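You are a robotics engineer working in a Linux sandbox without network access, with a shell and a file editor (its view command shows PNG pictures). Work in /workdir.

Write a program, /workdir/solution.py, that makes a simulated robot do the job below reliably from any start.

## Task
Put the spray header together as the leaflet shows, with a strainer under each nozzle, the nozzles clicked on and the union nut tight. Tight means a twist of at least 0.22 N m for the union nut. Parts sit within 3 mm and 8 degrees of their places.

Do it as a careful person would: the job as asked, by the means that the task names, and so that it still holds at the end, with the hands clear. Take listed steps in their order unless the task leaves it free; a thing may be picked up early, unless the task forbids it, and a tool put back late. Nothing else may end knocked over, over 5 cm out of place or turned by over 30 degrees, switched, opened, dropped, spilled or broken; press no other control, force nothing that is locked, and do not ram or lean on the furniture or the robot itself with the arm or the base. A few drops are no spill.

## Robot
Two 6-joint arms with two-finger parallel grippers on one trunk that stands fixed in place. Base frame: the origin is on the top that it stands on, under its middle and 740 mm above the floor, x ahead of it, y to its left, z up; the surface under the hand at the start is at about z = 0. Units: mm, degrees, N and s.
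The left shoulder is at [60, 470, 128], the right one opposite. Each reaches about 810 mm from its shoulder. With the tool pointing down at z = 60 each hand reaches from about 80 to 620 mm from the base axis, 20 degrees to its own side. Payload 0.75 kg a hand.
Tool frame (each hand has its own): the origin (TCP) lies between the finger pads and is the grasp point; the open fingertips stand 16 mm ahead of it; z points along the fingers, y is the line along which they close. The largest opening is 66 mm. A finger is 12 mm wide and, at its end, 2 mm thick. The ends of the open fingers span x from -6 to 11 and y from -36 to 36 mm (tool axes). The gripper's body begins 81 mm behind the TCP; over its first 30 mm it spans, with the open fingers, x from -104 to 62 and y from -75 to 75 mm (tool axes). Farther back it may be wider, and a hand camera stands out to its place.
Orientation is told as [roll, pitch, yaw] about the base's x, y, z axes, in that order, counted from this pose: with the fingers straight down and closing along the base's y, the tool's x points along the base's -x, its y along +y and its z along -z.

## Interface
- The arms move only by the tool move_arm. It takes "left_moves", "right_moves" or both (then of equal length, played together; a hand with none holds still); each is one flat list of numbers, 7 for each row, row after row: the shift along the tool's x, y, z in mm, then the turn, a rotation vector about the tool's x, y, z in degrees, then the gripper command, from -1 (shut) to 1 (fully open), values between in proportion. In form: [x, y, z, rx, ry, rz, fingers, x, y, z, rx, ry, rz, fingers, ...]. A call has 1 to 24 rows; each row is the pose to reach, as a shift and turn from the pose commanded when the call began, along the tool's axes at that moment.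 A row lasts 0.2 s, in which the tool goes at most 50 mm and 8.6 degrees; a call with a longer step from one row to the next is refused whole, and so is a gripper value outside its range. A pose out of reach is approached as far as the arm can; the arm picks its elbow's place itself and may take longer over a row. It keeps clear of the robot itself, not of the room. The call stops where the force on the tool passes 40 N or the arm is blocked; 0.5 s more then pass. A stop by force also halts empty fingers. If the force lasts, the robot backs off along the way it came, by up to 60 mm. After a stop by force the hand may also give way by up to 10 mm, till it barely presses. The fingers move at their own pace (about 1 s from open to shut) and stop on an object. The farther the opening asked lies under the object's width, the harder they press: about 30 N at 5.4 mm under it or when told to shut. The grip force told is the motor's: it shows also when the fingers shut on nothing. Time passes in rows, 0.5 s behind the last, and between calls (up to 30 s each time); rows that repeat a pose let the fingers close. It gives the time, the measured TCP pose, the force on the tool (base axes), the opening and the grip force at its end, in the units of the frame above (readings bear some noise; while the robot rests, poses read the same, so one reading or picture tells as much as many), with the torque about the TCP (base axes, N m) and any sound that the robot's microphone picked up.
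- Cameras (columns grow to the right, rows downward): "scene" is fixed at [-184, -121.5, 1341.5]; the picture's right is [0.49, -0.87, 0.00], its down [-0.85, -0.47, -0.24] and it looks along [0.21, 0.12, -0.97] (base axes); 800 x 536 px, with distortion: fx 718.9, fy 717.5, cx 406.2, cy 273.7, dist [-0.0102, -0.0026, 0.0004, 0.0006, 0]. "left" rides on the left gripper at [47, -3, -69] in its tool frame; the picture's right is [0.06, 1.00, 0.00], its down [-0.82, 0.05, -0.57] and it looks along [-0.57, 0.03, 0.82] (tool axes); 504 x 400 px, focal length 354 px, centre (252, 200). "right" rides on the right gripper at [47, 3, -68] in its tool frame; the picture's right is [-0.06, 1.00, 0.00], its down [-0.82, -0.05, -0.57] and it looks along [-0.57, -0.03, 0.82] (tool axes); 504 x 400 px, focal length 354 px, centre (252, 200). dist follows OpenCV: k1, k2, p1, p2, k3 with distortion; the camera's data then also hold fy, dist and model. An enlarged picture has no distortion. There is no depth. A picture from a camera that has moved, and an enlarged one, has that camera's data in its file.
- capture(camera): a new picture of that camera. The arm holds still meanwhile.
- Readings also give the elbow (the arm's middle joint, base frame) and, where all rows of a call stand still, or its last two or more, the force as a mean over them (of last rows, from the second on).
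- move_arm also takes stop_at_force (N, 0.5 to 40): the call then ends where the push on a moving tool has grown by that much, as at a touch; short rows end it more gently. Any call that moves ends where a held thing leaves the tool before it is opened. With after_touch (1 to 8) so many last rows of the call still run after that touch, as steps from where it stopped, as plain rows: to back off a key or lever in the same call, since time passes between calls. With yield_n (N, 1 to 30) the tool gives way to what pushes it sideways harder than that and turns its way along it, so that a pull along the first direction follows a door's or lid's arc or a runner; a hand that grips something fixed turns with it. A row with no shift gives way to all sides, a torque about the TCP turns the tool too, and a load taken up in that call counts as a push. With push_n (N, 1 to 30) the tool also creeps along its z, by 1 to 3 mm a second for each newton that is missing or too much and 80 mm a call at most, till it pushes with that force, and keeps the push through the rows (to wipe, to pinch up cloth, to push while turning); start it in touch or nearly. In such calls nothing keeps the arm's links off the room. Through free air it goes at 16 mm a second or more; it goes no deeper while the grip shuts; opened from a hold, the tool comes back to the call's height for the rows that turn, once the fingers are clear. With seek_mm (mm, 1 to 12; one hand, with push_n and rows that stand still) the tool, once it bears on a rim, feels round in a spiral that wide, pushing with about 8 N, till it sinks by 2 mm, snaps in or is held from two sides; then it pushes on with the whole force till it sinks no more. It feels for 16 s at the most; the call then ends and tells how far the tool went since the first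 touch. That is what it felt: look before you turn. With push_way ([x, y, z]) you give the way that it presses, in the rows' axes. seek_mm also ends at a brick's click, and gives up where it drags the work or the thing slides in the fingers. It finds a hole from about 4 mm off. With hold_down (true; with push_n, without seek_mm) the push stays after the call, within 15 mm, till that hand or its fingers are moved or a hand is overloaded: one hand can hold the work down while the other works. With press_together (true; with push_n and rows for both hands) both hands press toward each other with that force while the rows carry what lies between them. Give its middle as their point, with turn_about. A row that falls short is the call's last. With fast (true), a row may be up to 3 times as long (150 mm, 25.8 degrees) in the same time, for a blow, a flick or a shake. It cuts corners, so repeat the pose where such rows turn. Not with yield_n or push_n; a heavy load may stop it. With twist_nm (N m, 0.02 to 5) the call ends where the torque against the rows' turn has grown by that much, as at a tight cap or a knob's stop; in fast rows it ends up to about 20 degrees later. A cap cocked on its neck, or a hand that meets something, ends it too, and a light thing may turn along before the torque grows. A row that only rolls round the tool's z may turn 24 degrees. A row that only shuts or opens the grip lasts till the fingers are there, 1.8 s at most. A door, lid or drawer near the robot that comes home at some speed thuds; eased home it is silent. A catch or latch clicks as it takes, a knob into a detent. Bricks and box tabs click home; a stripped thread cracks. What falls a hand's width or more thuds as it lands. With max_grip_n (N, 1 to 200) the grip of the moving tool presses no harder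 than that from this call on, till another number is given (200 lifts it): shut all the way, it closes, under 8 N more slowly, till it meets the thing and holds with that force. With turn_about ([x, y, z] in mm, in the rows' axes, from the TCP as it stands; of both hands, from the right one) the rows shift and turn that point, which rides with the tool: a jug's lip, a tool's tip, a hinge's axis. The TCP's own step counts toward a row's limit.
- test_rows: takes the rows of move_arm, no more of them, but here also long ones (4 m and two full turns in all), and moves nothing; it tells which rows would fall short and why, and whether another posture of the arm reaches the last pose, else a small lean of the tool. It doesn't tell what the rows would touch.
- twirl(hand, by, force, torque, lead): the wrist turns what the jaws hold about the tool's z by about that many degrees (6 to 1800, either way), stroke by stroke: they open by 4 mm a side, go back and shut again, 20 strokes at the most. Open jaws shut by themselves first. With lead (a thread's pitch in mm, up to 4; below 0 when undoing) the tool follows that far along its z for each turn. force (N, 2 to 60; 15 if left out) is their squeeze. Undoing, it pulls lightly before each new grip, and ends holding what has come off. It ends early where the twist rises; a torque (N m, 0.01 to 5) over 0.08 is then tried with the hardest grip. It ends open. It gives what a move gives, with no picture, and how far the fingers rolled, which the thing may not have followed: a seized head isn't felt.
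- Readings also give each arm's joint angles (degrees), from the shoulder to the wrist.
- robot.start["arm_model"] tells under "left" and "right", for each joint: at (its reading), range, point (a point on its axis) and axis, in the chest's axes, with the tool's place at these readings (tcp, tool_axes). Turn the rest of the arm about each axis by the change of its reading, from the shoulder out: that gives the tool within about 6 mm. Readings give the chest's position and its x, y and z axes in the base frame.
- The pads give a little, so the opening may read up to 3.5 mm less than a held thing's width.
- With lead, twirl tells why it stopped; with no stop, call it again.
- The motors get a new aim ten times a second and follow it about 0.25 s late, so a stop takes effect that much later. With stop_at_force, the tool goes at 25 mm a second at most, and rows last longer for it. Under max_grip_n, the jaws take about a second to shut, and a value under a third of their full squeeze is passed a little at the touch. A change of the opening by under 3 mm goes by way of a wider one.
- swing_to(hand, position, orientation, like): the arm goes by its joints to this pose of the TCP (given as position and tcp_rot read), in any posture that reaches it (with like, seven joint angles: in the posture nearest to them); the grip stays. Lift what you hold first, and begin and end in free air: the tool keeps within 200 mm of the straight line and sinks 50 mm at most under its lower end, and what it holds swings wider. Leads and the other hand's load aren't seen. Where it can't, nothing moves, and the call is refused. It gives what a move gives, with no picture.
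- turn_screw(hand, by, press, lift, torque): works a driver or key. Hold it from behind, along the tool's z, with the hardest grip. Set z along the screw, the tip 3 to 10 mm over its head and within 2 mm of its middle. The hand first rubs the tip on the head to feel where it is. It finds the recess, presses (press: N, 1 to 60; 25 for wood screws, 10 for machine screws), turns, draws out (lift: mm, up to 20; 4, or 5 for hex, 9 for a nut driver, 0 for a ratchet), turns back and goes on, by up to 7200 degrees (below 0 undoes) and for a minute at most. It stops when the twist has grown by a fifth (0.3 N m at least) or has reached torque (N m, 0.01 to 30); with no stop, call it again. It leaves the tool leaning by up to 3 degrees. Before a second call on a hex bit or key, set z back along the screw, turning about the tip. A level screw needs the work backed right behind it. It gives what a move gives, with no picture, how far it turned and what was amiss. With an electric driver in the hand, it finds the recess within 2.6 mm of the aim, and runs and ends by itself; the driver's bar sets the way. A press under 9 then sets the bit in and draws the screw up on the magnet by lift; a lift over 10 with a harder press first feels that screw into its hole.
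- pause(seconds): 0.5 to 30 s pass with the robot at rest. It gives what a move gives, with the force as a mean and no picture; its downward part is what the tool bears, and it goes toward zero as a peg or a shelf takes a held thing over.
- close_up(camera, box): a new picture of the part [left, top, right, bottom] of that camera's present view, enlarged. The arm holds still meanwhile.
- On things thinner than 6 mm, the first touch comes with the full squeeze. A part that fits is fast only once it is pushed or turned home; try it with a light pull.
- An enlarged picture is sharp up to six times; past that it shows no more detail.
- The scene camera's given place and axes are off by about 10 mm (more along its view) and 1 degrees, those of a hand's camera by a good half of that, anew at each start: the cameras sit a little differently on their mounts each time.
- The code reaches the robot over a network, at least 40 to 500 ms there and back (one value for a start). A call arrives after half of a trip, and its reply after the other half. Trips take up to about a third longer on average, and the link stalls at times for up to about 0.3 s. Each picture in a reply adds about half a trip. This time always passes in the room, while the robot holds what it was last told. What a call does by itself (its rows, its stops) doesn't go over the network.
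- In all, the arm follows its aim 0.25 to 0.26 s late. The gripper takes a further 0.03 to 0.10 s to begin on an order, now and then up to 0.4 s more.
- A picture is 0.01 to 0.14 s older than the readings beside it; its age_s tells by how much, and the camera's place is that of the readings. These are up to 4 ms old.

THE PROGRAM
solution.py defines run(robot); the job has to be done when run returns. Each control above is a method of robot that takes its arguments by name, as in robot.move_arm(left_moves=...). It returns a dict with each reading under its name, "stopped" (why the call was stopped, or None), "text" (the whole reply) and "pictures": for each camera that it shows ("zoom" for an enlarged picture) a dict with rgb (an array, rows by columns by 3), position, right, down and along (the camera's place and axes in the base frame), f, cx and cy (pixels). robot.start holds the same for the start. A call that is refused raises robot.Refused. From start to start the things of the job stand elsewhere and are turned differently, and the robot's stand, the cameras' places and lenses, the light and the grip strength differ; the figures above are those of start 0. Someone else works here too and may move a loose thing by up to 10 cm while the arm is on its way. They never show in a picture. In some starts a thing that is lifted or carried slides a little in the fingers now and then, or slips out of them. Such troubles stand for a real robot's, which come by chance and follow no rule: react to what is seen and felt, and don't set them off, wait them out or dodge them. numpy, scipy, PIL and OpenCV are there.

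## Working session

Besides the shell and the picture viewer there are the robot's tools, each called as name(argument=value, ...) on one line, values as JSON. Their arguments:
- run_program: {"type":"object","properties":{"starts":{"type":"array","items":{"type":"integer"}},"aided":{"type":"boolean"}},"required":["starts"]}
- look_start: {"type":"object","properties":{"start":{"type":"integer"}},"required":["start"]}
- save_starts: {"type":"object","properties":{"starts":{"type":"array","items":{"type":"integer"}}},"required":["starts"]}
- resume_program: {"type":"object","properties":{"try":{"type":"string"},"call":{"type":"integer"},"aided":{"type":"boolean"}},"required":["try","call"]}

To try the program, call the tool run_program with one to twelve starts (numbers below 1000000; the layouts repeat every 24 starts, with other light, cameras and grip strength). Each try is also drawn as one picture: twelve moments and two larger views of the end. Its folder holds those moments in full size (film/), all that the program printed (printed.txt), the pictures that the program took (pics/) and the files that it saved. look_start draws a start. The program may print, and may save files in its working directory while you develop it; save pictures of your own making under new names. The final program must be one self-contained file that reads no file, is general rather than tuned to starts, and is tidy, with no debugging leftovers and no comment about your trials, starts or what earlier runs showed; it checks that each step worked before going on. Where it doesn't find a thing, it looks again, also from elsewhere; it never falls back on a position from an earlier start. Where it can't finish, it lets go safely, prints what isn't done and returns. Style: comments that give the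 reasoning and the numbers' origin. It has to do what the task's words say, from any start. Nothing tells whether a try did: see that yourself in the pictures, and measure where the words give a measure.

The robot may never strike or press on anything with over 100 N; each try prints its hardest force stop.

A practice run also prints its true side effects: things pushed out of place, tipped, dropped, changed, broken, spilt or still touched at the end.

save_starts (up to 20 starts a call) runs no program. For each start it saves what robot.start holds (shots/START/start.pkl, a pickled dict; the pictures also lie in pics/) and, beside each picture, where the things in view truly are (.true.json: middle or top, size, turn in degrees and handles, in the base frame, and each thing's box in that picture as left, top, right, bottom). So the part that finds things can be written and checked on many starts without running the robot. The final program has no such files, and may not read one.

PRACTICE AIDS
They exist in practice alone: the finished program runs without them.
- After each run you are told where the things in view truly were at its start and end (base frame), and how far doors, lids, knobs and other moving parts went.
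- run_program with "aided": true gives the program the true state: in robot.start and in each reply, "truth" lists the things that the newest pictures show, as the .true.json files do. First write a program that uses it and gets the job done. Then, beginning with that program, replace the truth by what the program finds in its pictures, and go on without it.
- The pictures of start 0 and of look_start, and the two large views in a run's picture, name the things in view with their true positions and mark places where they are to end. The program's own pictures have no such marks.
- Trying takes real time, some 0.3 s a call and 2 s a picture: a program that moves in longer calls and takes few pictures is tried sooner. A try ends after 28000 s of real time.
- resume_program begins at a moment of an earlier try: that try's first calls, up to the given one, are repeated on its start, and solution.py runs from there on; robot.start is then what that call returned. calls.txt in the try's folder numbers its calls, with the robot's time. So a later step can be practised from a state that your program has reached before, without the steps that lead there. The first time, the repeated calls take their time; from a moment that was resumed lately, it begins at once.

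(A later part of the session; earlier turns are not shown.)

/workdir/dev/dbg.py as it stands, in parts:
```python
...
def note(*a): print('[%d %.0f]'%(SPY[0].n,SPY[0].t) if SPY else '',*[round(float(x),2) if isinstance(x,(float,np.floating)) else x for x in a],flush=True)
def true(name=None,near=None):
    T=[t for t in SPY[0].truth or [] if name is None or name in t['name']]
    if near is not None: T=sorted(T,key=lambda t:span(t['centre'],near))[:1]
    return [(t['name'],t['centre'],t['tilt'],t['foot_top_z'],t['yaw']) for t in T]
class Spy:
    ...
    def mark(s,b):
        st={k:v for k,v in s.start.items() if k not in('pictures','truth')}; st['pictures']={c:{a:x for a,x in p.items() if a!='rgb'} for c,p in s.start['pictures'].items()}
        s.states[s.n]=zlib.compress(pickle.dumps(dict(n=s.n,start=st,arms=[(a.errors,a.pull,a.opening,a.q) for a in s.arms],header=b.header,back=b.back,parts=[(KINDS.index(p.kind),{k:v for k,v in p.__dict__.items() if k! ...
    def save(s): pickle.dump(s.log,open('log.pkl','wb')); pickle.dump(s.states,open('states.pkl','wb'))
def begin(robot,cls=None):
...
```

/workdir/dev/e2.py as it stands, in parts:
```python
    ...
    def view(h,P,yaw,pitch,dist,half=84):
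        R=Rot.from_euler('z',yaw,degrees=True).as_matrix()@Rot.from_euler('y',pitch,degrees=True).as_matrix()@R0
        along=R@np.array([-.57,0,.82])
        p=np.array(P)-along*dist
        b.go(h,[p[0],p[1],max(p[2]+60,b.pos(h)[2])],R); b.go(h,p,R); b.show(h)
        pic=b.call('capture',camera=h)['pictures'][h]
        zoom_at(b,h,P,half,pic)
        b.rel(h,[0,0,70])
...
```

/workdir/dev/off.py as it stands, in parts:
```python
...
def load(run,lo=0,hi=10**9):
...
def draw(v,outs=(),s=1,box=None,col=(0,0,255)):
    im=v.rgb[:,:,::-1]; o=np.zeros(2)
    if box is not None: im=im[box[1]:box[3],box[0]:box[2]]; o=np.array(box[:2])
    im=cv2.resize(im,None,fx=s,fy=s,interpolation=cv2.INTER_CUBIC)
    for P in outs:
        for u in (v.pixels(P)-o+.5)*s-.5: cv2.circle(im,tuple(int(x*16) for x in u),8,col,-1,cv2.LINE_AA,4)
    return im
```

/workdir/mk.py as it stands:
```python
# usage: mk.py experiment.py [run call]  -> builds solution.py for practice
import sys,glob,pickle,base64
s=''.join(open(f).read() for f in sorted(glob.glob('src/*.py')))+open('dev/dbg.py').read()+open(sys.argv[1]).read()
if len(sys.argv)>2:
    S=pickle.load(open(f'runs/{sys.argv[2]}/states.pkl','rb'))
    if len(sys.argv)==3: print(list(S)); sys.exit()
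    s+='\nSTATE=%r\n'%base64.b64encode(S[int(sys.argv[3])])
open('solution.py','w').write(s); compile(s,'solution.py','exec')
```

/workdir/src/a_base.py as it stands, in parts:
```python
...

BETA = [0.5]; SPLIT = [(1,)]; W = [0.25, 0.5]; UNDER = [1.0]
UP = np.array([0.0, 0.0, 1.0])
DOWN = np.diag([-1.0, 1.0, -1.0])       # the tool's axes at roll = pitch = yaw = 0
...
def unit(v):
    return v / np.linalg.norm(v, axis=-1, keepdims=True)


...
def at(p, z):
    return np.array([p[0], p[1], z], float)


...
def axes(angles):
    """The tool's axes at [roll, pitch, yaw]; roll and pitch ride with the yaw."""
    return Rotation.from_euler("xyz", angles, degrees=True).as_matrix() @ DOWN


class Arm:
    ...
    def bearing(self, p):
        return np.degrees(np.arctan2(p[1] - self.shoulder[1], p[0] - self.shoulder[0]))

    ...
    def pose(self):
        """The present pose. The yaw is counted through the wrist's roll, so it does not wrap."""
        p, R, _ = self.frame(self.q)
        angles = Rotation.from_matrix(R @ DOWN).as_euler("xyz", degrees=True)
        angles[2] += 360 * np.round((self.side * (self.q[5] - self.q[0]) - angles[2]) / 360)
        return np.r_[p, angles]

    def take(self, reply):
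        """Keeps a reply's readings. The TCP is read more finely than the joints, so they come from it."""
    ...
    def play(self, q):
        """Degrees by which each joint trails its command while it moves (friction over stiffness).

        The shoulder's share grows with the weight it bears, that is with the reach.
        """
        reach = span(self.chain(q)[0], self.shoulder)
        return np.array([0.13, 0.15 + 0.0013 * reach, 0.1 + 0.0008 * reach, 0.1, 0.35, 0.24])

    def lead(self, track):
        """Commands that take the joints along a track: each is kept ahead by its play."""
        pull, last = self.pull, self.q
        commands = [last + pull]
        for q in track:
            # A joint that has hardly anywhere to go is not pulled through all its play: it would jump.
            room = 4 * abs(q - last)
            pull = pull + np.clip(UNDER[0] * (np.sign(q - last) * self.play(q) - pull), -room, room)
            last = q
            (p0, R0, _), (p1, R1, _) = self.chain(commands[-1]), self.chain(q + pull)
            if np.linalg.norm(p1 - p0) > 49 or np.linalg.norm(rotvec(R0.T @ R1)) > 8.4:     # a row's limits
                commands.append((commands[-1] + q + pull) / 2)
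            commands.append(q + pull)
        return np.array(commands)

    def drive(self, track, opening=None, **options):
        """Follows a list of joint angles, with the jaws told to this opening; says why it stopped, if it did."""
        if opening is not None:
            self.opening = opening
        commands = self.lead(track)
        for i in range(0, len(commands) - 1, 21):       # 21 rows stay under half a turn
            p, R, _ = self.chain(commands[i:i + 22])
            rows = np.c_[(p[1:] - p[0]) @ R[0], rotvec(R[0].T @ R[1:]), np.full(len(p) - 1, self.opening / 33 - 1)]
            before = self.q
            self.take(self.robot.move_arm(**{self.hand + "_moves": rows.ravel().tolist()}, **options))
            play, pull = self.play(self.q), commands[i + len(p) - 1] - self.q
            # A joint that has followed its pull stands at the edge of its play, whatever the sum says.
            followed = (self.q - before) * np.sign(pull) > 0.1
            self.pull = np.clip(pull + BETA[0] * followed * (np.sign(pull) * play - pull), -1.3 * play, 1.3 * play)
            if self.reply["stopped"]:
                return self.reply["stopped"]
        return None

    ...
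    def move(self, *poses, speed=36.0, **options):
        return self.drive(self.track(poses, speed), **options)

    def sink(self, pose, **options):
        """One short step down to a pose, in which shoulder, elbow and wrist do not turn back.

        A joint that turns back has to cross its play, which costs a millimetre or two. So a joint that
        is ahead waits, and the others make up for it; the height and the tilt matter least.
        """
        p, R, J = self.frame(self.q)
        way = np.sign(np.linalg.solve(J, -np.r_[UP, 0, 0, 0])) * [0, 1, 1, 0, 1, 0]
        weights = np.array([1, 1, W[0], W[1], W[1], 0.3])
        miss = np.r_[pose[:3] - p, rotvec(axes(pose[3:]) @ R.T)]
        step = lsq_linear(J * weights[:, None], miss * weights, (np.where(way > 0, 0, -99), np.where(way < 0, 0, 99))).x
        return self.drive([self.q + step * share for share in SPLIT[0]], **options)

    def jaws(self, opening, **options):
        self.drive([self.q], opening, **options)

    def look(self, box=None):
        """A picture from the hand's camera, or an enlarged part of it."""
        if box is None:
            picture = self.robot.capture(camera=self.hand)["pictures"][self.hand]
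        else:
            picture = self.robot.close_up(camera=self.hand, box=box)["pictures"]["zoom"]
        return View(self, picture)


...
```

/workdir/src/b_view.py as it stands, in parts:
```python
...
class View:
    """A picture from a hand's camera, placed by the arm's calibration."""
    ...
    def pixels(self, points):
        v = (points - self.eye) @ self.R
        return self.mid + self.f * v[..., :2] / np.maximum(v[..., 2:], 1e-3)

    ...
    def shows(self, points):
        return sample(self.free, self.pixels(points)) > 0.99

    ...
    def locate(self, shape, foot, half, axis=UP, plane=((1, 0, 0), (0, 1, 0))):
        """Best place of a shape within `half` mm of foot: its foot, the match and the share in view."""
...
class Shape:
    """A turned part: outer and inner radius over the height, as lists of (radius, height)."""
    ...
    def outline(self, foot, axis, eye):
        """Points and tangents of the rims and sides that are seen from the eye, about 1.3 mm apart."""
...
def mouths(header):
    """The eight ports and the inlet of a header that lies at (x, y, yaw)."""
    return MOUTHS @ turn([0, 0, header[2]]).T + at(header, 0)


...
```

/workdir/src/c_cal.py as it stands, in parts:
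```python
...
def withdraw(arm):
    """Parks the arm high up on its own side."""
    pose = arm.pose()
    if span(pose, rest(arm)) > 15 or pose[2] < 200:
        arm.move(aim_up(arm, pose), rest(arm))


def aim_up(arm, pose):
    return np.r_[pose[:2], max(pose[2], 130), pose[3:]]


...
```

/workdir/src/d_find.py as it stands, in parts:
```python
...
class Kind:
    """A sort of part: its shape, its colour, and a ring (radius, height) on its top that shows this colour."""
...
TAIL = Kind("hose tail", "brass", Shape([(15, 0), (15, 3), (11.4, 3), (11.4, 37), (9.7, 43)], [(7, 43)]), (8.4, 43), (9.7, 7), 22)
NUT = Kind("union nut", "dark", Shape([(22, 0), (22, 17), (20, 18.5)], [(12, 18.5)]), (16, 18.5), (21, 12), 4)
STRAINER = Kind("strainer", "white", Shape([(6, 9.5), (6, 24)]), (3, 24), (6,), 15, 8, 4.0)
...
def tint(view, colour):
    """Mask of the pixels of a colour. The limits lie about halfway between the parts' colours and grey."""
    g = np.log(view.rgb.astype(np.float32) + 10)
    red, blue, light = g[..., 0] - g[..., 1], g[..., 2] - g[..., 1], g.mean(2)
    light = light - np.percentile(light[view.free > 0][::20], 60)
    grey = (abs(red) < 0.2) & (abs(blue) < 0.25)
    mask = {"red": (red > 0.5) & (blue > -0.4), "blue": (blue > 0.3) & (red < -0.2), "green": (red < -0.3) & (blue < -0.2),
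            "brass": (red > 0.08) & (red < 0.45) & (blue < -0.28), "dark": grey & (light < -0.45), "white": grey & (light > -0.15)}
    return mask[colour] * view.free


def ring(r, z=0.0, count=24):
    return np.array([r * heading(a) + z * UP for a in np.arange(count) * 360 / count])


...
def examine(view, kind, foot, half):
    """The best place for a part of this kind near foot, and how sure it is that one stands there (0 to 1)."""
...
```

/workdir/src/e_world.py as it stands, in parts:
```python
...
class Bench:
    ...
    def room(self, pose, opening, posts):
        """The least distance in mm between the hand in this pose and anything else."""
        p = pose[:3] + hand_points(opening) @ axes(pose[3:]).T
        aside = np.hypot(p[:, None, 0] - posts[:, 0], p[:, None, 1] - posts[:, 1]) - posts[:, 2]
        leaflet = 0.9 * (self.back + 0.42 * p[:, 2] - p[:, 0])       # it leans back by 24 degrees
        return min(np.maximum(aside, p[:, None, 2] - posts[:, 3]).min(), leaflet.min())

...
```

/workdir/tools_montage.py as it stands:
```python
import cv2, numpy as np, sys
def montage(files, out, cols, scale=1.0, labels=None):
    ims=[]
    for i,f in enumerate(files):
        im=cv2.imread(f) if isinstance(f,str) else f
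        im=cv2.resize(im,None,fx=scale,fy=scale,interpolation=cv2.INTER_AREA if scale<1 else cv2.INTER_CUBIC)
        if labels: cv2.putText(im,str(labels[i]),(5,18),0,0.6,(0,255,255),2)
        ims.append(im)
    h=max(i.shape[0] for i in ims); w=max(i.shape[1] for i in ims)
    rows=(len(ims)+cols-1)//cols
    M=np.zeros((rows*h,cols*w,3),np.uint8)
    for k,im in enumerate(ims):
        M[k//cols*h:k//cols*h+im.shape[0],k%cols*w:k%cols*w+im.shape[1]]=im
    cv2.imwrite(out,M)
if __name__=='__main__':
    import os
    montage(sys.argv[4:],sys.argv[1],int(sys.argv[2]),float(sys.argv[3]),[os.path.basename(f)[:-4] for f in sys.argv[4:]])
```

run_program(starts=[0,8], aided=true)

```text
start 0: the program ran to its end; ended at 260 s after 215 calls; force stops 0; side effects: none; picture: runs/020_start0/film.png
truly, at the start (base frame, mm): spray header middle [203.0, 62.0, 20.0], turned -108.0 degrees; jet strainer middle [61.0, 302.0, 16.0], turned 111.0 degrees; jet strainer middle [103.0, 318.0, 16.0], turned 111.0 degrees; jet strainer middle [144.0, 333.0, 16.0], turned 111.0 degrees; jet strainer middle [185.0, 349.0, 16.0], turned 111.0 degrees; jet strainer middle [77.0, 261.0, 16.0], turned 111.0 degrees; jet strainer middle [118.0, 277.0, 16.0], turned 111.0 degrees; jet strainer middle [159.0, 292.0, 16.0], turned 111.0 degrees; jet strainer middle [200.0, 308.0, 16.0], turned 111.0 degrees; flow restrictor middle [337.0, 173.0, 14.0], turned 127.0 degrees; sealing washer middle [336.0, 129.0, 4.0], turned 87.0 degrees; hose tail middle [352.0, 63.0, 22.0], turned 94.0 degrees; red nozzle middle [148.0, -133.0, 17.0], turned 99.0 degrees; blue nozzle middle [88.0, -191.0, 17.0], turned 85.0 degrees; blue nozzle middle [33.0, -217.0, 17.0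], turned 105.0 degrees; red nozzle middle [223.0, -139.0, 17.0], turned 76.0 degrees
truly, at the end (base frame, mm): spray header middle [203.0, 62.0, 20.0], turned -108.0 degrees; jet strainer middle [61.0, 302.0, 16.0], turned 111.0 degrees; jet strainer middle [103.0, 318.0, 16.0], turned 111.0 degrees; jet strainer middle [144.0, 333.0, 16.0], turned 111.0 degrees; jet strainer middle [185.0, 349.0, 16.0], turned 111.0 degrees; jet strainer middle [77.0, 261.0, 16.0], turned 111.0 degrees; jet strainer middle [118.0, 277.0, 16.0], turned 111.0 degrees; jet strainer middle [159.0, 292.0, 16.0], turned 111.0 degrees; jet strainer middle [200.0, 308.0, 16.0], turned 111.0 degrees; flow restrictor middle [337.0, 173.0, 14.0], turned 127.0 degrees; sealing washer middle [336.0, 129.0, 4.0], turned 87.0 degrees; hose tail middle [352.0, 63.0, 22.0], turned 94.0 degrees; red nozzle middle [148.0, -133.0, 17.0], turned 99.0 degrees; blue nozzle middle [88.0, -191.0, 17.0], turned 85.0 degrees; blue nozzle middle [33.0, -217.0, 17.0], turned 105.0 degrees; red nozzle middle [223.0, -139.0, 17.0], turned 76.0 degrees
white 0.64 (0.35, 3, 0.35, (1,)) n 6.4 rms [0.7  0.57 1.04 0.3 ] mean [ 0.18 -0.05 -0.49  0.26] last [0.47 0.57 0.75 0.35] max [1.51 1.26 3.85 0.5 ]
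white 0.49 (0.35, 3, 0.35, (0.33, 0.66, 1)) n 6.4 rms [0.49 0.48 0.72 0.21] mean [ 0.17  0.1  -0.3   0.18] last [0.48 0.44 0.68 0.15] max [1.11 0.99 1.3  0.42]
white 0.59 (0.35, 3, 0.35, (1, 1, 1)) n 7.0 rms [0.58 0.62 0.63 0.27] mean [ 0.22 -0.01 -0.31  0.23] last [0.52 0.66 0.52 0.22] max [1.58 1.23 1.5  0.5 ]
white 0.55 (0.35, 3, 0.35, (0.8, 1)) n 6.7 rms [0.72 0.4  0.5  0.18] mean [-0.12  0.19 -0.08  0.14] last [0.75 0.32 0.62 0.19] max [1.81 0.93 1.02 0.42]

start 8: the program ran to its end; ended at 277 s after 211 calls; force stops 0; side effects: none; picture: runs/020_start8/film.png
truly, at the start (base frame, mm): spray header middle [203.0, 102.0, 20.0], turned -109.0 degrees; jet strainer middle [234.0, 359.0, 16.0], turned 103.0 degrees; jet strainer middle [277.0, 368.0, 16.0], turned 103.0 degrees; jet strainer middle [320.0, 378.0, 16.0], turned 103.0 degrees; jet strainer middle [363.0, 387.0, 16.0], turned 103.0 degrees; jet strainer middle [244.0, 316.0, 16.0], turned 103.0 degrees; jet strainer middle [287.0, 325.0, 16.0], turned 103.0 degrees; jet strainer middle [330.0, 335.0, 16.0], turned 103.0 degrees; jet strainer middle [373.0, 345.0, 16.0], turned 103.0 degrees; flow restrictor middle [329.0, 179.0, 14.0], turned 98.0 degrees; sealing washer middle [346.0, 111.0, 4.0], turned 89.0 degrees; hose tail middle [343.0, 59.0, 22.0], turned 78.0 degrees; blue nozzle middle [322.0, -158.0, 17.0], turned 107.0 degrees; blue nozzle middle [121.0, -265.0, 17.0], turned 108.0 degrees; red nozzle middle [132.0, -187.0, 17.0], turned 63.0 degrees; blue nozzle middle [205.0, -214.0, 17.0], turned 63.0 degrees
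truly, at the end (base frame, mm): spray header middle [203.0, 102.0, 20.0], turned -109.0 degrees; jet strainer middle [234.0, 359.0, 16.0], turned 103.0 degrees; jet strainer middle [277.0, 368.0, 16.0], turned 103.0 degrees; jet strainer middle [320.0, 378.0, 16.0], turned 103.0 degrees; jet strainer middle [363.0, 387.0, 16.0], turned 103.0 degrees; jet strainer middle [244.0, 316.0, 16.0], turned 103.0 degrees; jet strainer middle [330.0, 335.0, 16.0], turned 103.0 degrees; jet strainer middle [373.0, 345.0, 16.0], turned 103.0 degrees; flow restrictor middle [329.0, 179.0, 14.0], turned 98.0 degrees; hose tail middle [343.0, 59.0, 22.0], turned 78.0 degrees; blue nozzle middle [322.0, -158.0, 17.0], turned 107.0 degrees; blue nozzle middle [121.0, -265.0, 17.0], turned 108.0 degrees; red nozzle middle [132.0, -187.0, 17.0], turned 63.0 degrees; blue nozzle middle [205.0, -214.0, 17.0], turned 63.0 degrees; blue nozzle middle [310.0, -216.0, 17.0], turned 101.0 degrees; red nozzle middle [271.0, -122.0, 17.0], turned 107.0 degrees
white 0.85 (0.35, 3, 0.35, (1,)) n 6.4 rms [0.6  0.41 1.5  0.23] mean [-0.03  0.15 -0.49  0.2 ] last [0.77 0.18 2.55 0.27] max [1.4  0.98 6.67 0.51]
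white 0.57 (0.35, 3, 0.35, (0.33, 0.66, 1)) n 6.3 rms [0.71 0.44 0.95 0.24] mean [ 0.37  0.14 -0.16  0.22] last [0.67 0.36 0.82 0.22] max [1.46 1.23 3.61 0.41]
white 0.84 (0.35, 3, 0.35, (1, 1, 1)) n 6.6 rms [0.6  0.46 0.83 0.14] mean [ 0.13  0.13 -0.22  0.1 ] last [0.43 0.42 0.81 0.17] max [2.22 1.17 2.18 0.41]
white 0.54 (0.35, 3, 0.35, (0.8, 1)) n 6.7 rms [0.46 0.45 0.59 0.22] mean [-0.13  0.06 -0.09  0.2 ] last [0.47 0.4  0.9  0.21] max [0.89 1.1  1.6  0.4 ]
```

```bash
cd /workdir; python3 - <<'EOF'
s=open('src/a_base.py').read()
s=s.replace("BETA = [0.5]; SPLIT = [(1,)]; W = [0.25, 0.5]; UNDER = [1.0]\n","")
s=s.replace("UNDER[0] * (np.sign(q - last) * self.play(q) - pull)","np.sign(q - last) * self.play(q) - pull")
s=s.replace("BETA[0] * followed","0.4 * followed").replace("[1, 1, W[0], W[1], W[1], 0.3]","[1, 1, 0.3, 0.5, 0.5, 0.3]").replace("for share in SPLIT[0]","for share in (0.33, 0.66, 1)")
s=s.replace("# A joint that has followed its pull stands at the edge of its play, whatever the sum says.","# A joint that has followed its pull stands near the edge of its play. Each stop scatters by half a\n            # millimetre, so the sum is only drawn part of the way toward that.")
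s=s.replace('''    def jaws(self''','''    def descend(self, pose, **options):
        """Comes down to a pose in ever shorter steps, each of which mends what the last one missed."""
        for _ in range(14):
            height = self.pose()[2] - pose[2]
            if height < 1.2:
                break
            left = height - max(3.0, 0.4 * height)
            stage = pose + np.r_[0, 0, left if left > 1.5 else 0, 0, 0, 0]
            if (self.move if height > 28 else self.sink)(stage, **options):
                break

    def jaws(self''')
s=s.replace('''        return View(self, picture)''','''        view = View(self, picture)
        self.pull, self.q = self.pull + self.q - view.q, view.q      # the joints creep on after a move
        return view''')
open('src/a_base.py','w').write(s)
EOF
tail -3 runs/017_start0/calls.txt; python3 mk.py dev/p1.py 017_start0
cat > dev/p3.py <<'EOF'
def best_yaw(b,arm,p,opening,part,pref=0):
    posts=b.posts(part); mid=arm.bearing(p)
    c=[(min(b.room(np.r_[p,0,0,y],opening,posts),10)-abs(y-pref)/90,y) for y in np.arange(-240,241,15) if abs(y-mid)<160]
    note('yaw',max(c)); return max(c)[1]
def pick(b,arm,part):
    k=part.kind; op=min(k.width+16,66)
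    yaw=best_yaw(b,arm,part.foot+k.grip*UP,op,part)
    hover=np.r_[part.foot+(k.shape.height+55)*UP,0,0,yaw]
    arm.move(aim_up(arm,arm.pose()),np.r_[hover[:2],130,hover[3:]],hover,opening=op)
    v=arm.look(); foot,sure=examine(v,k,part.foot,8); note('pick',k.name,foot,sure,foot-part.foot); part.foot=foot
    g=np.r_[foot+k.grip*UP,0,0,yaw]
    arm.descend(g)
    before=arm.pose(); arm.jaws(0); p=arm.pose(); note('grip',arm.width,p[:3]-g[:3],p-before,arm.force)
    R=axes(p[3:]); held=(foot-p[:3])@R; ax=UP@R; held[1]=0
    arm.move(np.r_[p[:2],130,p[3:]]); note('lifted',arm.width)
    return held,ax
def see_held(v,k,held,ax):
    foot,m,share=v.locate(k.shape,v.tip+v.tool@held,3,v.tool@ax,v.tool.T[:2])
    note('held',(foot-v.tip)@v.tool,held,m,share); return (foot-v.tip)@v.tool
def first(b,k): return [p for p in b.parts if p.kind is k and p.seat is None][0]
def run(robot):
    r,b=begin(robot); L,R=b.arms
    try:
        withdraw(L); arm=R
        p=first(b,NUT); h,ax=pick(b,arm,p)
        k=NUT; m=mouths(b.header)[8]; yaw=60
        Rm=axes([0,0,yaw]); hover=np.r_[at(m,91+35)-Rm@h-Rm[:,0]*26,0,0,yaw]
        arm.move(np.r_[hover[:2],135,hover[3:]],hover)
        v=arm.look(); h=see_held(v,k,h,ax)
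        q,mt,sh=v.locate(TAIL.shape,at(m,48),4); note('target',q-m,mt,sh)
        g=np.r_[at(q,0)-Rm@h,0,0,yaw]
        arm.move(g+[0,0,105,0,0,0]); arm.descend(g+[0,0,77,0,0,0])
        for z in (72,66,60,54,50,46,42,38,34,30):
            s=arm.sink(g+[0,0,z,0,0,0]); e=arm.pose()[:3]-g[:3]; note(z,e,arm.force,s,arm.reply['text'][:60] if s else '')
            if arm.force[2]>11: break
        arm.look(); r.mark(b); note(true('nut'),true('tail'),true('header'))
        o=r.twirl(hand=arm.hand,by=360,force=30,torque=0.3,lead=2); arm.take(o); note(o['text'][:700]); note(arm.pose(),true('nut'),true('tail'),true('header')); arm.look()
    except Exception: traceback.print_exc()
    finally: r.save()
EOF
python3 mk.py dev/p3.py 017_start0 138
```

```text
136 243.1 s move_arm
137 244.4 s move_arm
138 244.5 s capture
[138]
```

resume_program(try="017_start0", call=138, aided=true)

```text
start 0: the program ran to its end; ended at 264 s after 11 calls; force stops 0; side effects: union nut is still touched; picture: runs/021_start0/film.png
truly, at the start (base frame, mm): spray header middle [203.0, 62.0, 20.0], turned -108.0 degrees; jet strainer middle [61.0, 302.0, 16.0], turned 111.0 degrees; jet strainer middle [103.0, 318.0, 16.0], turned 111.0 degrees; jet strainer middle [144.0, 333.0, 16.0], turned 111.0 degrees; jet strainer middle [185.0, 349.0, 16.0], turned 111.0 degrees; jet strainer middle [77.0, 261.0, 16.0], turned 111.0 degrees; jet strainer middle [118.0, 277.0, 16.0], turned 111.0 degrees; jet strainer middle [159.0, 292.0, 16.0], turned 111.0 degrees; jet strainer middle [200.0, 308.0, 16.0], turned 111.0 degrees; flow restrictor middle [337.0, 173.0, 14.0], turned 127.0 degrees; sealing washer middle [336.0, 129.0, 4.0], turned 87.0 degrees;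 hose tail middle [352.0, 63.0, 22.0], turned 94.0 degrees; red nozzle middle [148.0, -133.0, 17.0], turned 99.0 degrees; blue nozzle middle [88.0, -191.0, 17.0], turned 85.0 degrees; blue nozzle middle [33.0, -217.0, 17.0], turned 105.0 degrees; red nozzle middle [223.0, -139.0, 17.0], turned 76.0 degrees
truly, at the end (base frame, mm): spray header middle [203.0, 62.0, 20.0], turned -108.0 degrees; jet strainer middle [61.0, 302.0, 16.0], turned 111.0 degrees; jet strainer middle [103.0, 318.0, 16.0], turned 111.0 degrees; jet strainer middle [144.0, 333.0, 16.0], turned 111.0 degrees; jet strainer middle [185.0, 349.0, 16.0], turned 111.0 degrees; jet strainer middle [77.0, 261.0, 16.0], turned 111.0 degrees; jet strainer middle [118.0, 277.0, 16.0], turned 111.0 degrees; jet strainer middle [159.0, 292.0, 16.0], turned 111.0 degrees; jet strainer middle [200.0, 308.0, 16.0], turned 111.0 degrees; flow restrictor middle [203.0, 61.0, 38.0], turned 34.0 degrees; sealing washer middle [202.0, 62.0, 44.0], turned 178.0 degrees; hose tail middle [202.0, 61.0, 70.0], turned 5.0 degrees; red nozzle middle [148.0, -133.0, 17.0], turned 99.0 degrees; blue nozzle middle [88.0, -191.0, 17.0], turned 85.0 degrees; blue nozzle middle [33.0, -217.0, 17.0], turned 105.0 degrees; red nozzle middle [223.0, -139.0, 17.0], turned 76.0 degrees
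[140 248] yaw (np.float64(1.1038692107978365), np.int64(180))
[143 256] pick union nut [342.75 -38.48   0.  ] 0.42 [-0.99 -1.37  0.  ]
[148 263] grip 42.6 [ 0.7   0.77 -1.86] [ 0.2  -0.45 -1.71 -0.1   0.09  0.02] [3.3 4.6 4.1]
[149 264] lifted 42.6
Traceback (most recent call last):
  File "solution.py", line 843, in run
    arm.move(np.r_[hover[:2],135,hover[3:]],hover)
    ~~~~~~~~^^^^^^^^^^^^^^^^^^^^^^^^^^^^^^^^^^^^^^
  File "solution.py", line 203, in move
    return self.drive(self.track(poses, speed), **options)
                      ~~~~~~~~~~^^^^^^^^^^^^^^
  File "solution.py", line 197, in track
    raise Trouble(f"the {self.hand} hand cannot reach {np.round(step)}")
<run_path>.Trouble: the right hand cannot reach [238.  62. 133.   0.  -0.  80.]
```

```bash
cd /workdir; sed -i 's/m=mouths(b.header)\[8\]; yaw=60/m=mouths(b.header)[8]; yaw=195/; s/at(m,91+35)/at(m,91+22)/; s/arm.move(np.r_\[hover\[:2\],135,hover\[3:\]\],hover)/arm.move(hover)/; s/arm.move(np.r_\[p\[:2\],130,p\[3:\]\]); note(.lifted/arm.move(np.r_[p[:2],118,p[3:]]); note('"'"'lifted/' dev/p3.py; python3 mk.py dev/p3.py 017_start0 138
```

```text
(no output)
```

resume_program(try="017_start0", call=138, aided=true)

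```text
start 0: the program ran to its end; ended at 317 s after 30 calls; force stops 0; side effects: union nut is still touched; picture: runs/022_start0/film.png
truly, at the start (base frame, mm): spray header middle [203.0, 62.0, 20.0], turned -108.0 degrees; jet strainer middle [61.0, 302.0, 16.0], turned 111.0 degrees; jet strainer middle [103.0, 318.0, 16.0], turned 111.0 degrees; jet strainer middle [144.0, 333.0, 16.0], turned 111.0 degrees; jet strainer middle [185.0, 349.0, 16.0], turned 111.0 degrees; jet strainer middle [77.0, 261.0, 16.0], turned 111.0 degrees; jet strainer middle [118.0, 277.0, 16.0], turned 111.0 degrees; jet strainer middle [159.0, 292.0, 16.0], turned 111.0 degrees; jet strainer middle [200.0, 308.0, 16.0], turned 111.0 degrees; flow restrictor middle [337.0, 173.0, 14.0], turned 127.0 degrees; sealing washer middle [336.0, 129.0, 4.0], turned 87.0 degrees; hose tail middle [352.0, 63.0, 22.0], turned 94.0 degrees; red nozzle middle [148.0, -133.0, 17.0], turned 99.0 degrees; blue nozzle middle [88.0, -191.0, 17.0], turned 85.0 degrees; blue nozzle middle [33.0, -217.0, 17.0], turned 105.0 degrees; red nozzle middle [223.0, -139.0, 17.0], turned 76.0 degrees
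truly, at the end (base frame, mm): spray header middle [203.0, 61.0, 20.0], turned -108.0 degrees; jet strainer middle [61.0, 302.0, 16.0], turned 111.0 degrees; jet strainer middle [103.0, 318.0, 16.0], turned 111.0 degrees; jet strainer middle [144.0, 333.0, 16.0], turned 111.0 degrees; jet strainer middle [185.0, 349.0, 16.0], turned 111.0 degrees; jet strainer middle [77.0, 261.0, 16.0], turned 111.0 degrees; jet strainer middle [118.0, 277.0, 16.0], turned 111.0 degrees; jet strainer middle [159.0, 292.0, 16.0], turned 111.0 degrees; jet strainer middle [200.0, 308.0, 16.0], turned 111.0 degrees; flow restrictor middle [203.0, 60.0, 38.0], turned 32.0 degrees; sealing washer middle [202.0, 60.0, 44.0], turned 177.0 degrees; hose tail middle [203.0, 61.0, 70.0], turned 4.0 degrees; red nozzle middle [148.0, -133.0, 17.0], turned 99.0 degrees; blue nozzle middle [88.0, -191.0, 17.0], turned 85.0 degrees; blue nozzle middle [33.0, -217.0, 17.0], turned 105.0 degrees; red nozzle middle [223.0, -139.0, 17.0], turned 76.0 degrees
[140 248] yaw (np.float64(1.1038692107978365), np.int64(180))
[143 256] pick union nut [342.92 -38.14   0.  ] 0.36 [-0.83 -1.04  0.  ]
[148 263] grip 42.8 [-0.84 -0.63 -2.3 ] [ 0.44 -0.42 -0.57  0.1   0.1   0.01] [-1.  -1.   4.2]
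[149 265] lifted 42.8
[151 267] held [ 1.06 -0.11  1.7 ] [0.85 0.   1.7 ] 0.75 0.8
[151 267] target [-1.37 -0.99  8.  ] 0.79 0.93
[158 276] 72 [-1.04 -0.16 70.42] [ 3.6 12.3  1.2] None 
[159 277] 66 [-1.01  0.42 64.45] [1.2 2.5 2.6] None 
[160 278] 60 [-0.41 -0.02 56.25] [-0.3 -0.1  2.6] None 
[161 279] 54 [-0.61  0.07 53.42] [-0.2 -1.   2.1] None 
[162 281] 50 [ 0.02  0.66 49.55] [1.1 3.9 3. ] None 
[163 282] 46 [-0.08 -0.16 45.63] [-0.1  0.7  2.7] None 
[164 283] 42 [-0.77  0.64 43.02] [1.4 6.7 9.3] None 
[165 284] 38 [-0.88  0.82 42.8 ] [-0.5  1.4 14.6] None 
[166 284] [] [('hose tail', [203.0, 61.0, 70.0], 0, [48.0, 91.0], 4.0)] [('spray header', [203.0, 61.0, 20.0], 0, [0.0, 40.0], -108.0)]
[167 317] time: 317.1
left_position: [249.8, 338.4, 235.1]
left_tcp_rot: [0.7, 0.0, -2.3]
left_wrist_force: [0.5, -0.4, -0.9]
left_moment: [0.01, -0.03, 0.01]
left_gripper_width: 33.1
left_finger_force: 0.0
left_joint angles: [35.2, -24.0, 0.0, 112.3, -0.5, 92.1, 32.8]
left_elbow: [3.4, 508.4, 426.4]
right_position: [200.7, 58.6, 63.1]
right_tcp_rot: [-2.5, 1.3, -80.1]
right_wrist_force: [-1.0, -6.3, 0.2]
right_moment: [0.29, 0.22, 0.05]
right_gripper_width: 41.5
right_finger_force: 29.9
right_joint angles: [74.1, 43.5, 0.0, 54.6, 2.8, 81.8, 153.7]
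right_elbow: [128.7, -231.5, 303.7]
chest position: [-0.1, 0.0, 128.1]
chest axes: [[1.0, 0.0, 0.0], [0.0, 1.0, 0.0], [0.0, 0.0, 1.0]]
fingers rolled: 273.
[167 317] [203.77  61.24  46.7    0.24  -0.72 -79.4 ] [] [('hose tail', [203.0, 61.0, 70.0], 0, [48.0, 91.0], 4.0)] [('spray header', [203.0, 61.0, 20.0], 0, [0.0, 40.0], -108.0)]
```

```bash
cd /workdir; rm -f tmp/m.png; python3 - <<'EOF'
import pickle,glob
L=pickle.load(open('runs/022_start0/log.pkl','rb'))
for nm,k,o in L:
    if nm=='twirl': print(o['text'][640:], o['stopped'], [k for k in o if not k.startswith(('left','right'))])
from tools_montage import montage
f=sorted(glob.glob('runs/022_start0/pics/*.png')); print(f); montage(f[-4:],'tmp/m.png',2,1.3)
EOF
```

```text
0.0], [0.0, 1.0, 0.0], [0.0, 0.0, 1.0]]
fingers rolled: 273.0
strokes: 5
stopped: the arm has no room for the strokes the arm has no room for the strokes ['stopped', 'text', 'time', 'chest position', 'chest axes', 'fingers rolled', 'strokes', 'truth', 'pictures', 'n']
['runs/022_start0/pics/166_left.png', 'runs/022_start0/pics/171_right.png', 'runs/022_start0/pics/180_right.png', 'runs/022_start0/pics/196_right.png', 'runs/022_start0/pics/199_right.png']
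```

View /workdir/tmp/m.png

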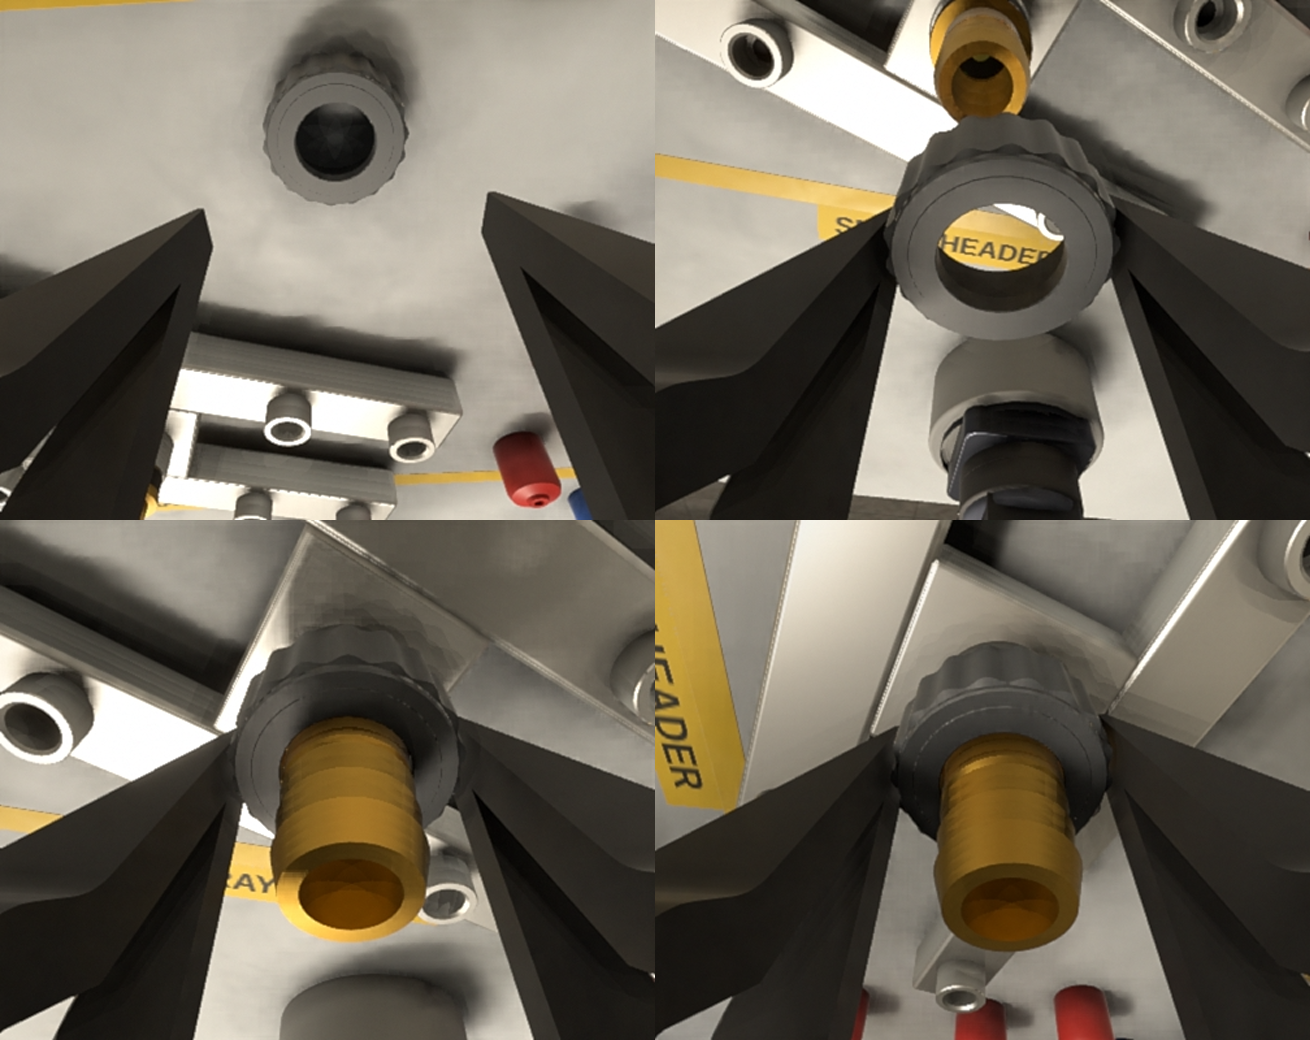

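```bash
cd /workdir; sed '/^def run/,$d' dev/p3.py > dev/p4.py; cat >> dev/p4.py <<'EOF'
def nutz(arm,m):
    v=arm.look(); d=unit(np.cross(UP,m-v.eye)); f,mt,sh=v.locate(NUT.shape,at(m,41),5,plane=(d,UP)); note('nut',f-at(m,0),mt,sh); return v
def run(robot):
    r,b=begin(robot); L,R=b.arms
    try:
        R.jaws(60); p=R.pose(); R.move(np.r_[p[:2],110,p[3:]],np.r_[200,-100,130,0,0,60]); withdraw(R); arm=L
        m=mouths(b.header)[8]; yaw=30; Rm=axes([0,0,yaw])
        arm.move(np.r_[m[:2],130,0,0,yaw],opening=58)
        v=arm.look(); q,mt,sh=v.locate(TAIL.shape,at(m,48),4); note(q-m,mt,sh); m=q; nutz(arm,m)
        g=np.r_[at(q,45)+Rm@[3.5,-.5,0],0,0,yaw]; arm.descend(g); r.mark(b)
        for i in range(4):
            o=r.twirl(hand=arm.hand,by=720,force=20,torque=0.3,lead=2); arm.take(o); note(o['text'][o['text'].index('fingers rolled'):].replace('\n',' | '),arm.width,o['left_moment'],arm.force); note(arm.pose(),true('tail'),true('header')); nutz(arm,m)
            if o['stopped']: break
    except Exception: traceback.print_exc()
    finally: r.save()
EOF
python3 mk.py dev/p4.py 022_start0 166
```

```text
(no output)
```

resume_program(try="022_start0", call=166, aided=true)

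```text
start 0: the program ran to its end; ended at 489 s after 19 calls; force stops 0; side effects: none; picture: runs/023_start0/film.png
truly, at the start (base frame, mm): spray header middle [203.0, 62.0, 20.0], turned -108.0 degrees; jet strainer middle [61.0, 302.0, 16.0], turned 111.0 degrees; jet strainer middle [103.0, 318.0, 16.0], turned 111.0 degrees; jet strainer middle [144.0, 333.0, 16.0], turned 111.0 degrees; jet strainer middle [185.0, 349.0, 16.0], turned 111.0 degrees; jet strainer middle [77.0, 261.0, 16.0], turned 111.0 degrees; jet strainer middle [118.0, 277.0, 16.0], turned 111.0 degrees; jet strainer middle [159.0, 292.0, 16.0], turned 111.0 degrees; jet strainer middle [200.0, 308.0, 16.0], turned 111.0 degrees; flow restrictor middle [337.0, 173.0, 14.0], turned 127.0 degrees; sealing washer middle [336.0, 129.0, 4.0], turned 87.0 degrees; hose tail middle [352.0, 63.0, 22.0], turned 94.0 degrees; red nozzle middle [148.0, -133.0, 17.0], turned 99.0 degrees; blue nozzle middle [88.0, -191.0, 17.0], turned 85.0 degrees; blue nozzle middle [33.0, -217.0, 17.0], turned 105.0 degrees; red nozzle middle [223.0, -139.0, 17.0], turned 76.0 degrees
truly, at the end (base frame, mm): spray header middle [203.0, 62.0, 20.0], turned -108.0 degrees; jet strainer middle [61.0, 302.0, 16.0], turned 111.0 degrees; jet strainer middle [103.0, 318.0, 16.0], turned 111.0 degrees; jet strainer middle [144.0, 333.0, 16.0], turned 111.0 degrees; jet strainer middle [185.0, 349.0, 16.0], turned 111.0 degrees; jet strainer middle [77.0, 261.0, 16.0], turned 111.0 degrees; jet strainer middle [118.0, 277.0, 16.0], turned 111.0 degrees; jet strainer middle [159.0, 292.0, 16.0], turned 111.0 degrees; jet strainer middle [200.0, 308.0, 16.0], turned 111.0 degrees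; hose tail middle [203.0, 62.0, 69.0], turned 6.0 degrees; red nozzle middle [148.0, -133.0, 17.0], turned 99.0 degrees; blue nozzle middle [88.0, -191.0, 17.0], turned 85.0 degrees; blue nozzle middle [33.0, -217.0, 17.0], turned 105.0 degrees; red nozzle middle [223.0, -139.0, 17.0], turned 76.0 degrees; red nozzle middle [30.0, -126.0, 17.0], turned 102.0 degrees; blue nozzle middle [310.0, -230.0, 17.0], turned 74.0 degrees
[173 298] [ 0.   -1.61  8.  ] 0.65 1.0
[174 298] nut [-0.19  0.32 45.17] 0.67 1.0
[180 371] fingers rolled: 491.0 | strokes: 7 65.7 [0.18, 0.02, 0.0] [0.  1.1 1.9]
[180 371] [ 207.57   54.81   49.78   -0.96   -0.42 -217.22] [('hose tail', [203.0, 62.0, 70.0], 0, [48.0, 91.0], 6.0)] [('spray header', [203.0, 62.0, 20.0], 0, [0.0, 40.0], -108.0)]
[181 371] nut [ 0.38  0.47 42.29] 0.38 1.0
[182 439] fingers rolled: 293.0 | strokes: 4 65.7 [0.15, 0.0, 0.01] [ 1.8 -4.5  1. ]
[182 439] [ 205.86   60.3    31.68   -1.44    0.31 -217.24] [('hose tail', [203.0, 62.0, 70.0], 0, [48.0, 91.0], 6.0)] [('spray header', [203.0, 62.0, 20.0], 0, [0.0, 40.0], -108.0)]
[183 439] nut [ 0.47  0.65 40.27] 0.32 1.0
[184 489] fingers rolled: 321.0 | strokes: 4 | stopped: the twist at the wrist rose to the torque asked for 65.6 [-0.17, -0.15, -0.01] [-0.8  2.8 -0.8]
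[184 489] [ 203.21   61.21   34.05    0.4     1.32 -119.6 ] [('hose tail', [203.0, 62.0, 69.0], 0, [48.0, 91.0], 6.0)] [('spray header', [203.0, 62.0, 20.0], 0, [0.0, 40.0], -108.0)]
[185 489] nut [-0.39  0.17 39.28] 0.34 1.0
```

```bash
cd /workdir; rm -f tmp/m.png; cat > dev/n1.py <<'EOF'
exec(open('/workdir/dev/off.py').read())
S=Shape([(21.5,0),(21.5,18),(19.7,21)],[(12,21)],rims=[(21.5,0),(21.5,18),(19.7,21),(12,21)])
M=[]
def show(v,S,foot,half,plane=None,k=95):
    f,m,sh=v.locate(S,foot,half,**({'plane':plane} if plane else {})); u=v.pixels(f+[0,0,12]).astype(int); k=int(34*354/np.linalg.norm(f-v.eye)); u=np.clip(u,k,[504-k,400-k])
    print(f,m); M.append(draw(v,[S.outline(f,UP,v.eye)[0]],210/k,[u[0]-k,u[1]-k,u[0]+k,u[1]+k],(0,255,255)))
arms,V,L=load('022_start0'); show(V[0],S,np.array([343,-38,0.]),4)
arms,V,L=load('023_start0'); m=np.array([204.7,58.5,42])
for v in V[1:]: show(v,S,m,5,(unit(np.cross(UP,m-v.eye)),UP))
arms,V,L=load('015_start7')
for v in V[-8:]:
    if v.shows(np.array([275,33,0.])+ring(40)).all() and len(M)<8: show(v,S,np.array([275,33,0.]),5)
montage(M,'tmp/m.png',4)
EOF
python3 dev/n1.py
```

```text
[343.66 -38.07   0.  ] 0.7692440152168274
[204.51  58.81  43.6 ] 0.6817984580993652
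[205.5  59.5  41.4] 0.5030493140220642
[205.4   59.47  39.33] 0.49855053424835205
[203.97  58.82  37.2 ] 0.40981969237327576
[275.11  32.51   0.  ] 0.7807326912879944
[274.08  33.44   0.  ] 0.7375885844230652
```

View /workdir/tmp/m.png

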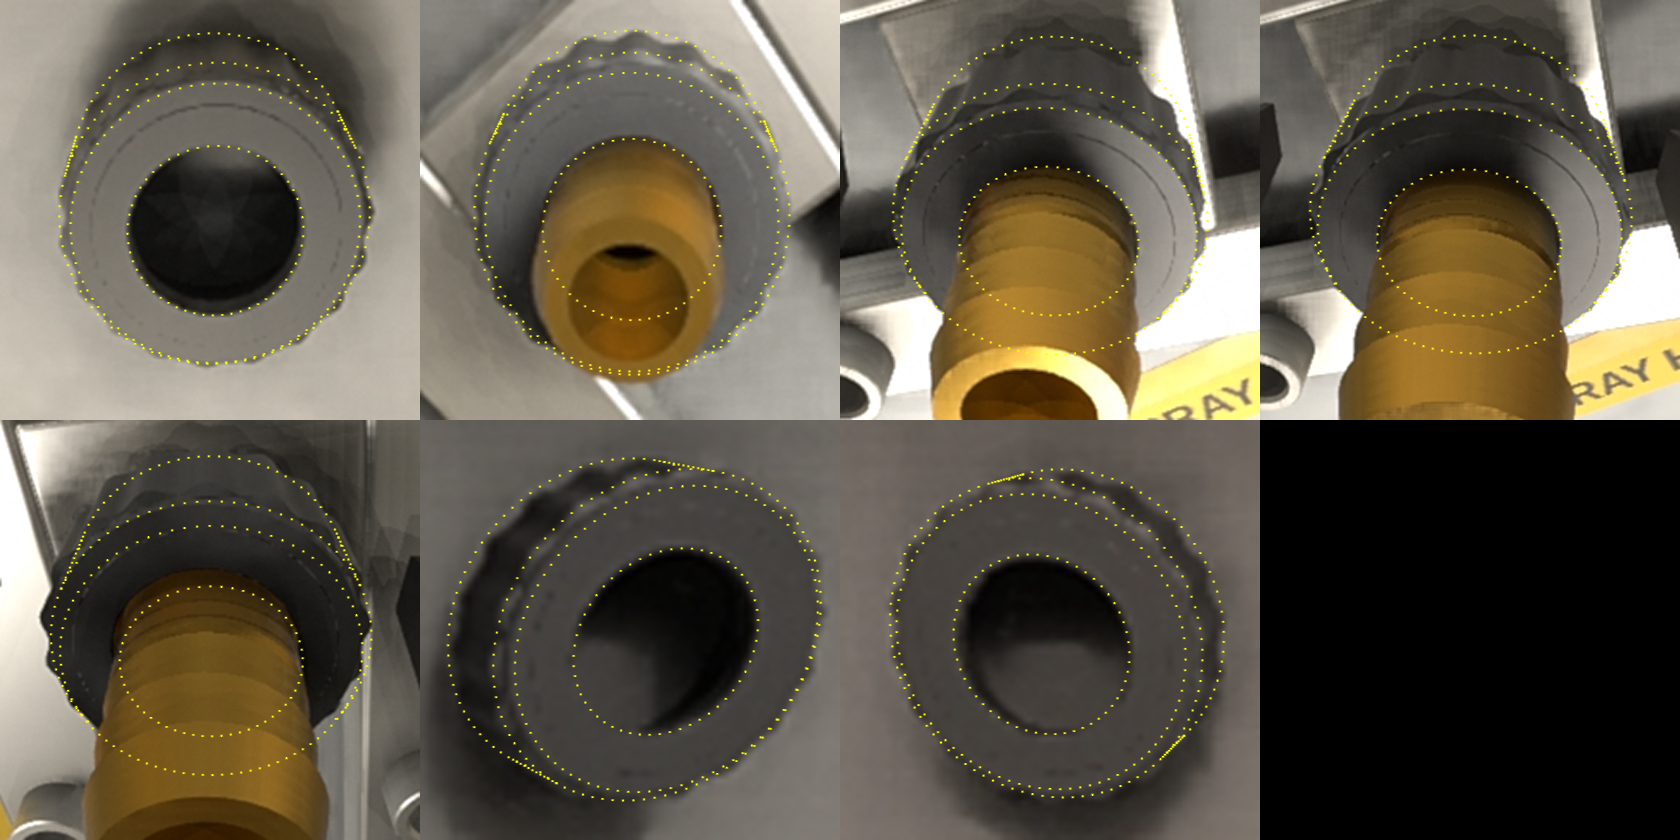

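```bash
cd /workdir; python3 - <<'EOF'
s=open('src/d_find.py').read()
s=s.replace('Kind("union nut", "dark", Shape([(22, 0), (22, 17), (20, 18.5)], [(12, 18.5)]), (16, 18.5), (21, 12), 4)','Kind("union nut", "grey", Shape([(21.6, 0), (21.6, 19), (20, 22)], [(12.1, 22)]), (16, 22), (20.5, 12), 6)')
s=s.replace('"white": grey & (light > -0.15)}','"white": grey & (light > -0.15),\n            "grey": grey & (light < -0.1)}')
open('src/d_find.py','w').write(s)
EOF
python3 mk.py dev/p4.py 023_start0; sed '/^def run/,$d' dev/p4.py > dev/p5.py; cat >> dev/p5.py <<'EOF'
def roll(r,arm,deg,op,rate=24,dz=0,**o):
    n=int(np.ceil(abs(deg)/rate)); rows=[[0,0,dz*(i+1)/n,0,0,deg*(i+1)/n,op/33-1] for i in range(n)]
    y=arm.pose()[5]; arm.take(r.move_arm(**{arm.hand+'_moves':np.ravel(rows).tolist()},**o)); rep=arm.reply
    note('roll',deg,'went',y-arm.pose()[5],arm.pose()[:5],'M',rep[arm.hand+'_moment'],arm.force,arm.width,rep['stopped'],rep.get('sound',''),true('header')[0][-1] if true('header') else ''); return rep['stopped']
def run(robot):
    r,b=begin(robot); L,R=b.arms; arm=L
    try:
        p=arm.pose(); m=p[:3]-axes(p[3:])@[3.5,-.5,0]
        roll(r,arm,-60,58)
        for i in range(6):
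            arm.jaws(0)
            s=roll(r,arm,150,0,dz=.8,twist_nm=0.15) or roll(r,arm,150,0,dz=.8,twist_nm=0.15)
            if s: break
            arm.jaws(58); roll(r,arm,-150,58); roll(r,arm,-150,58)
        note(arm.reply['text'][-300:])
        arm.jaws(58); roll(r,arm,-60,58); arm.jaws(0); r.mark(b)
        for i in range(24): roll(r,arm,5,0)
        note([k for k in arm.reply if not k.startswith(('left','right'))])
    except Exception: traceback.print_exc()
    finally: r.save()
EOF
python3 mk.py dev/p5.py 023_start0 179
```

```text
[179]
```

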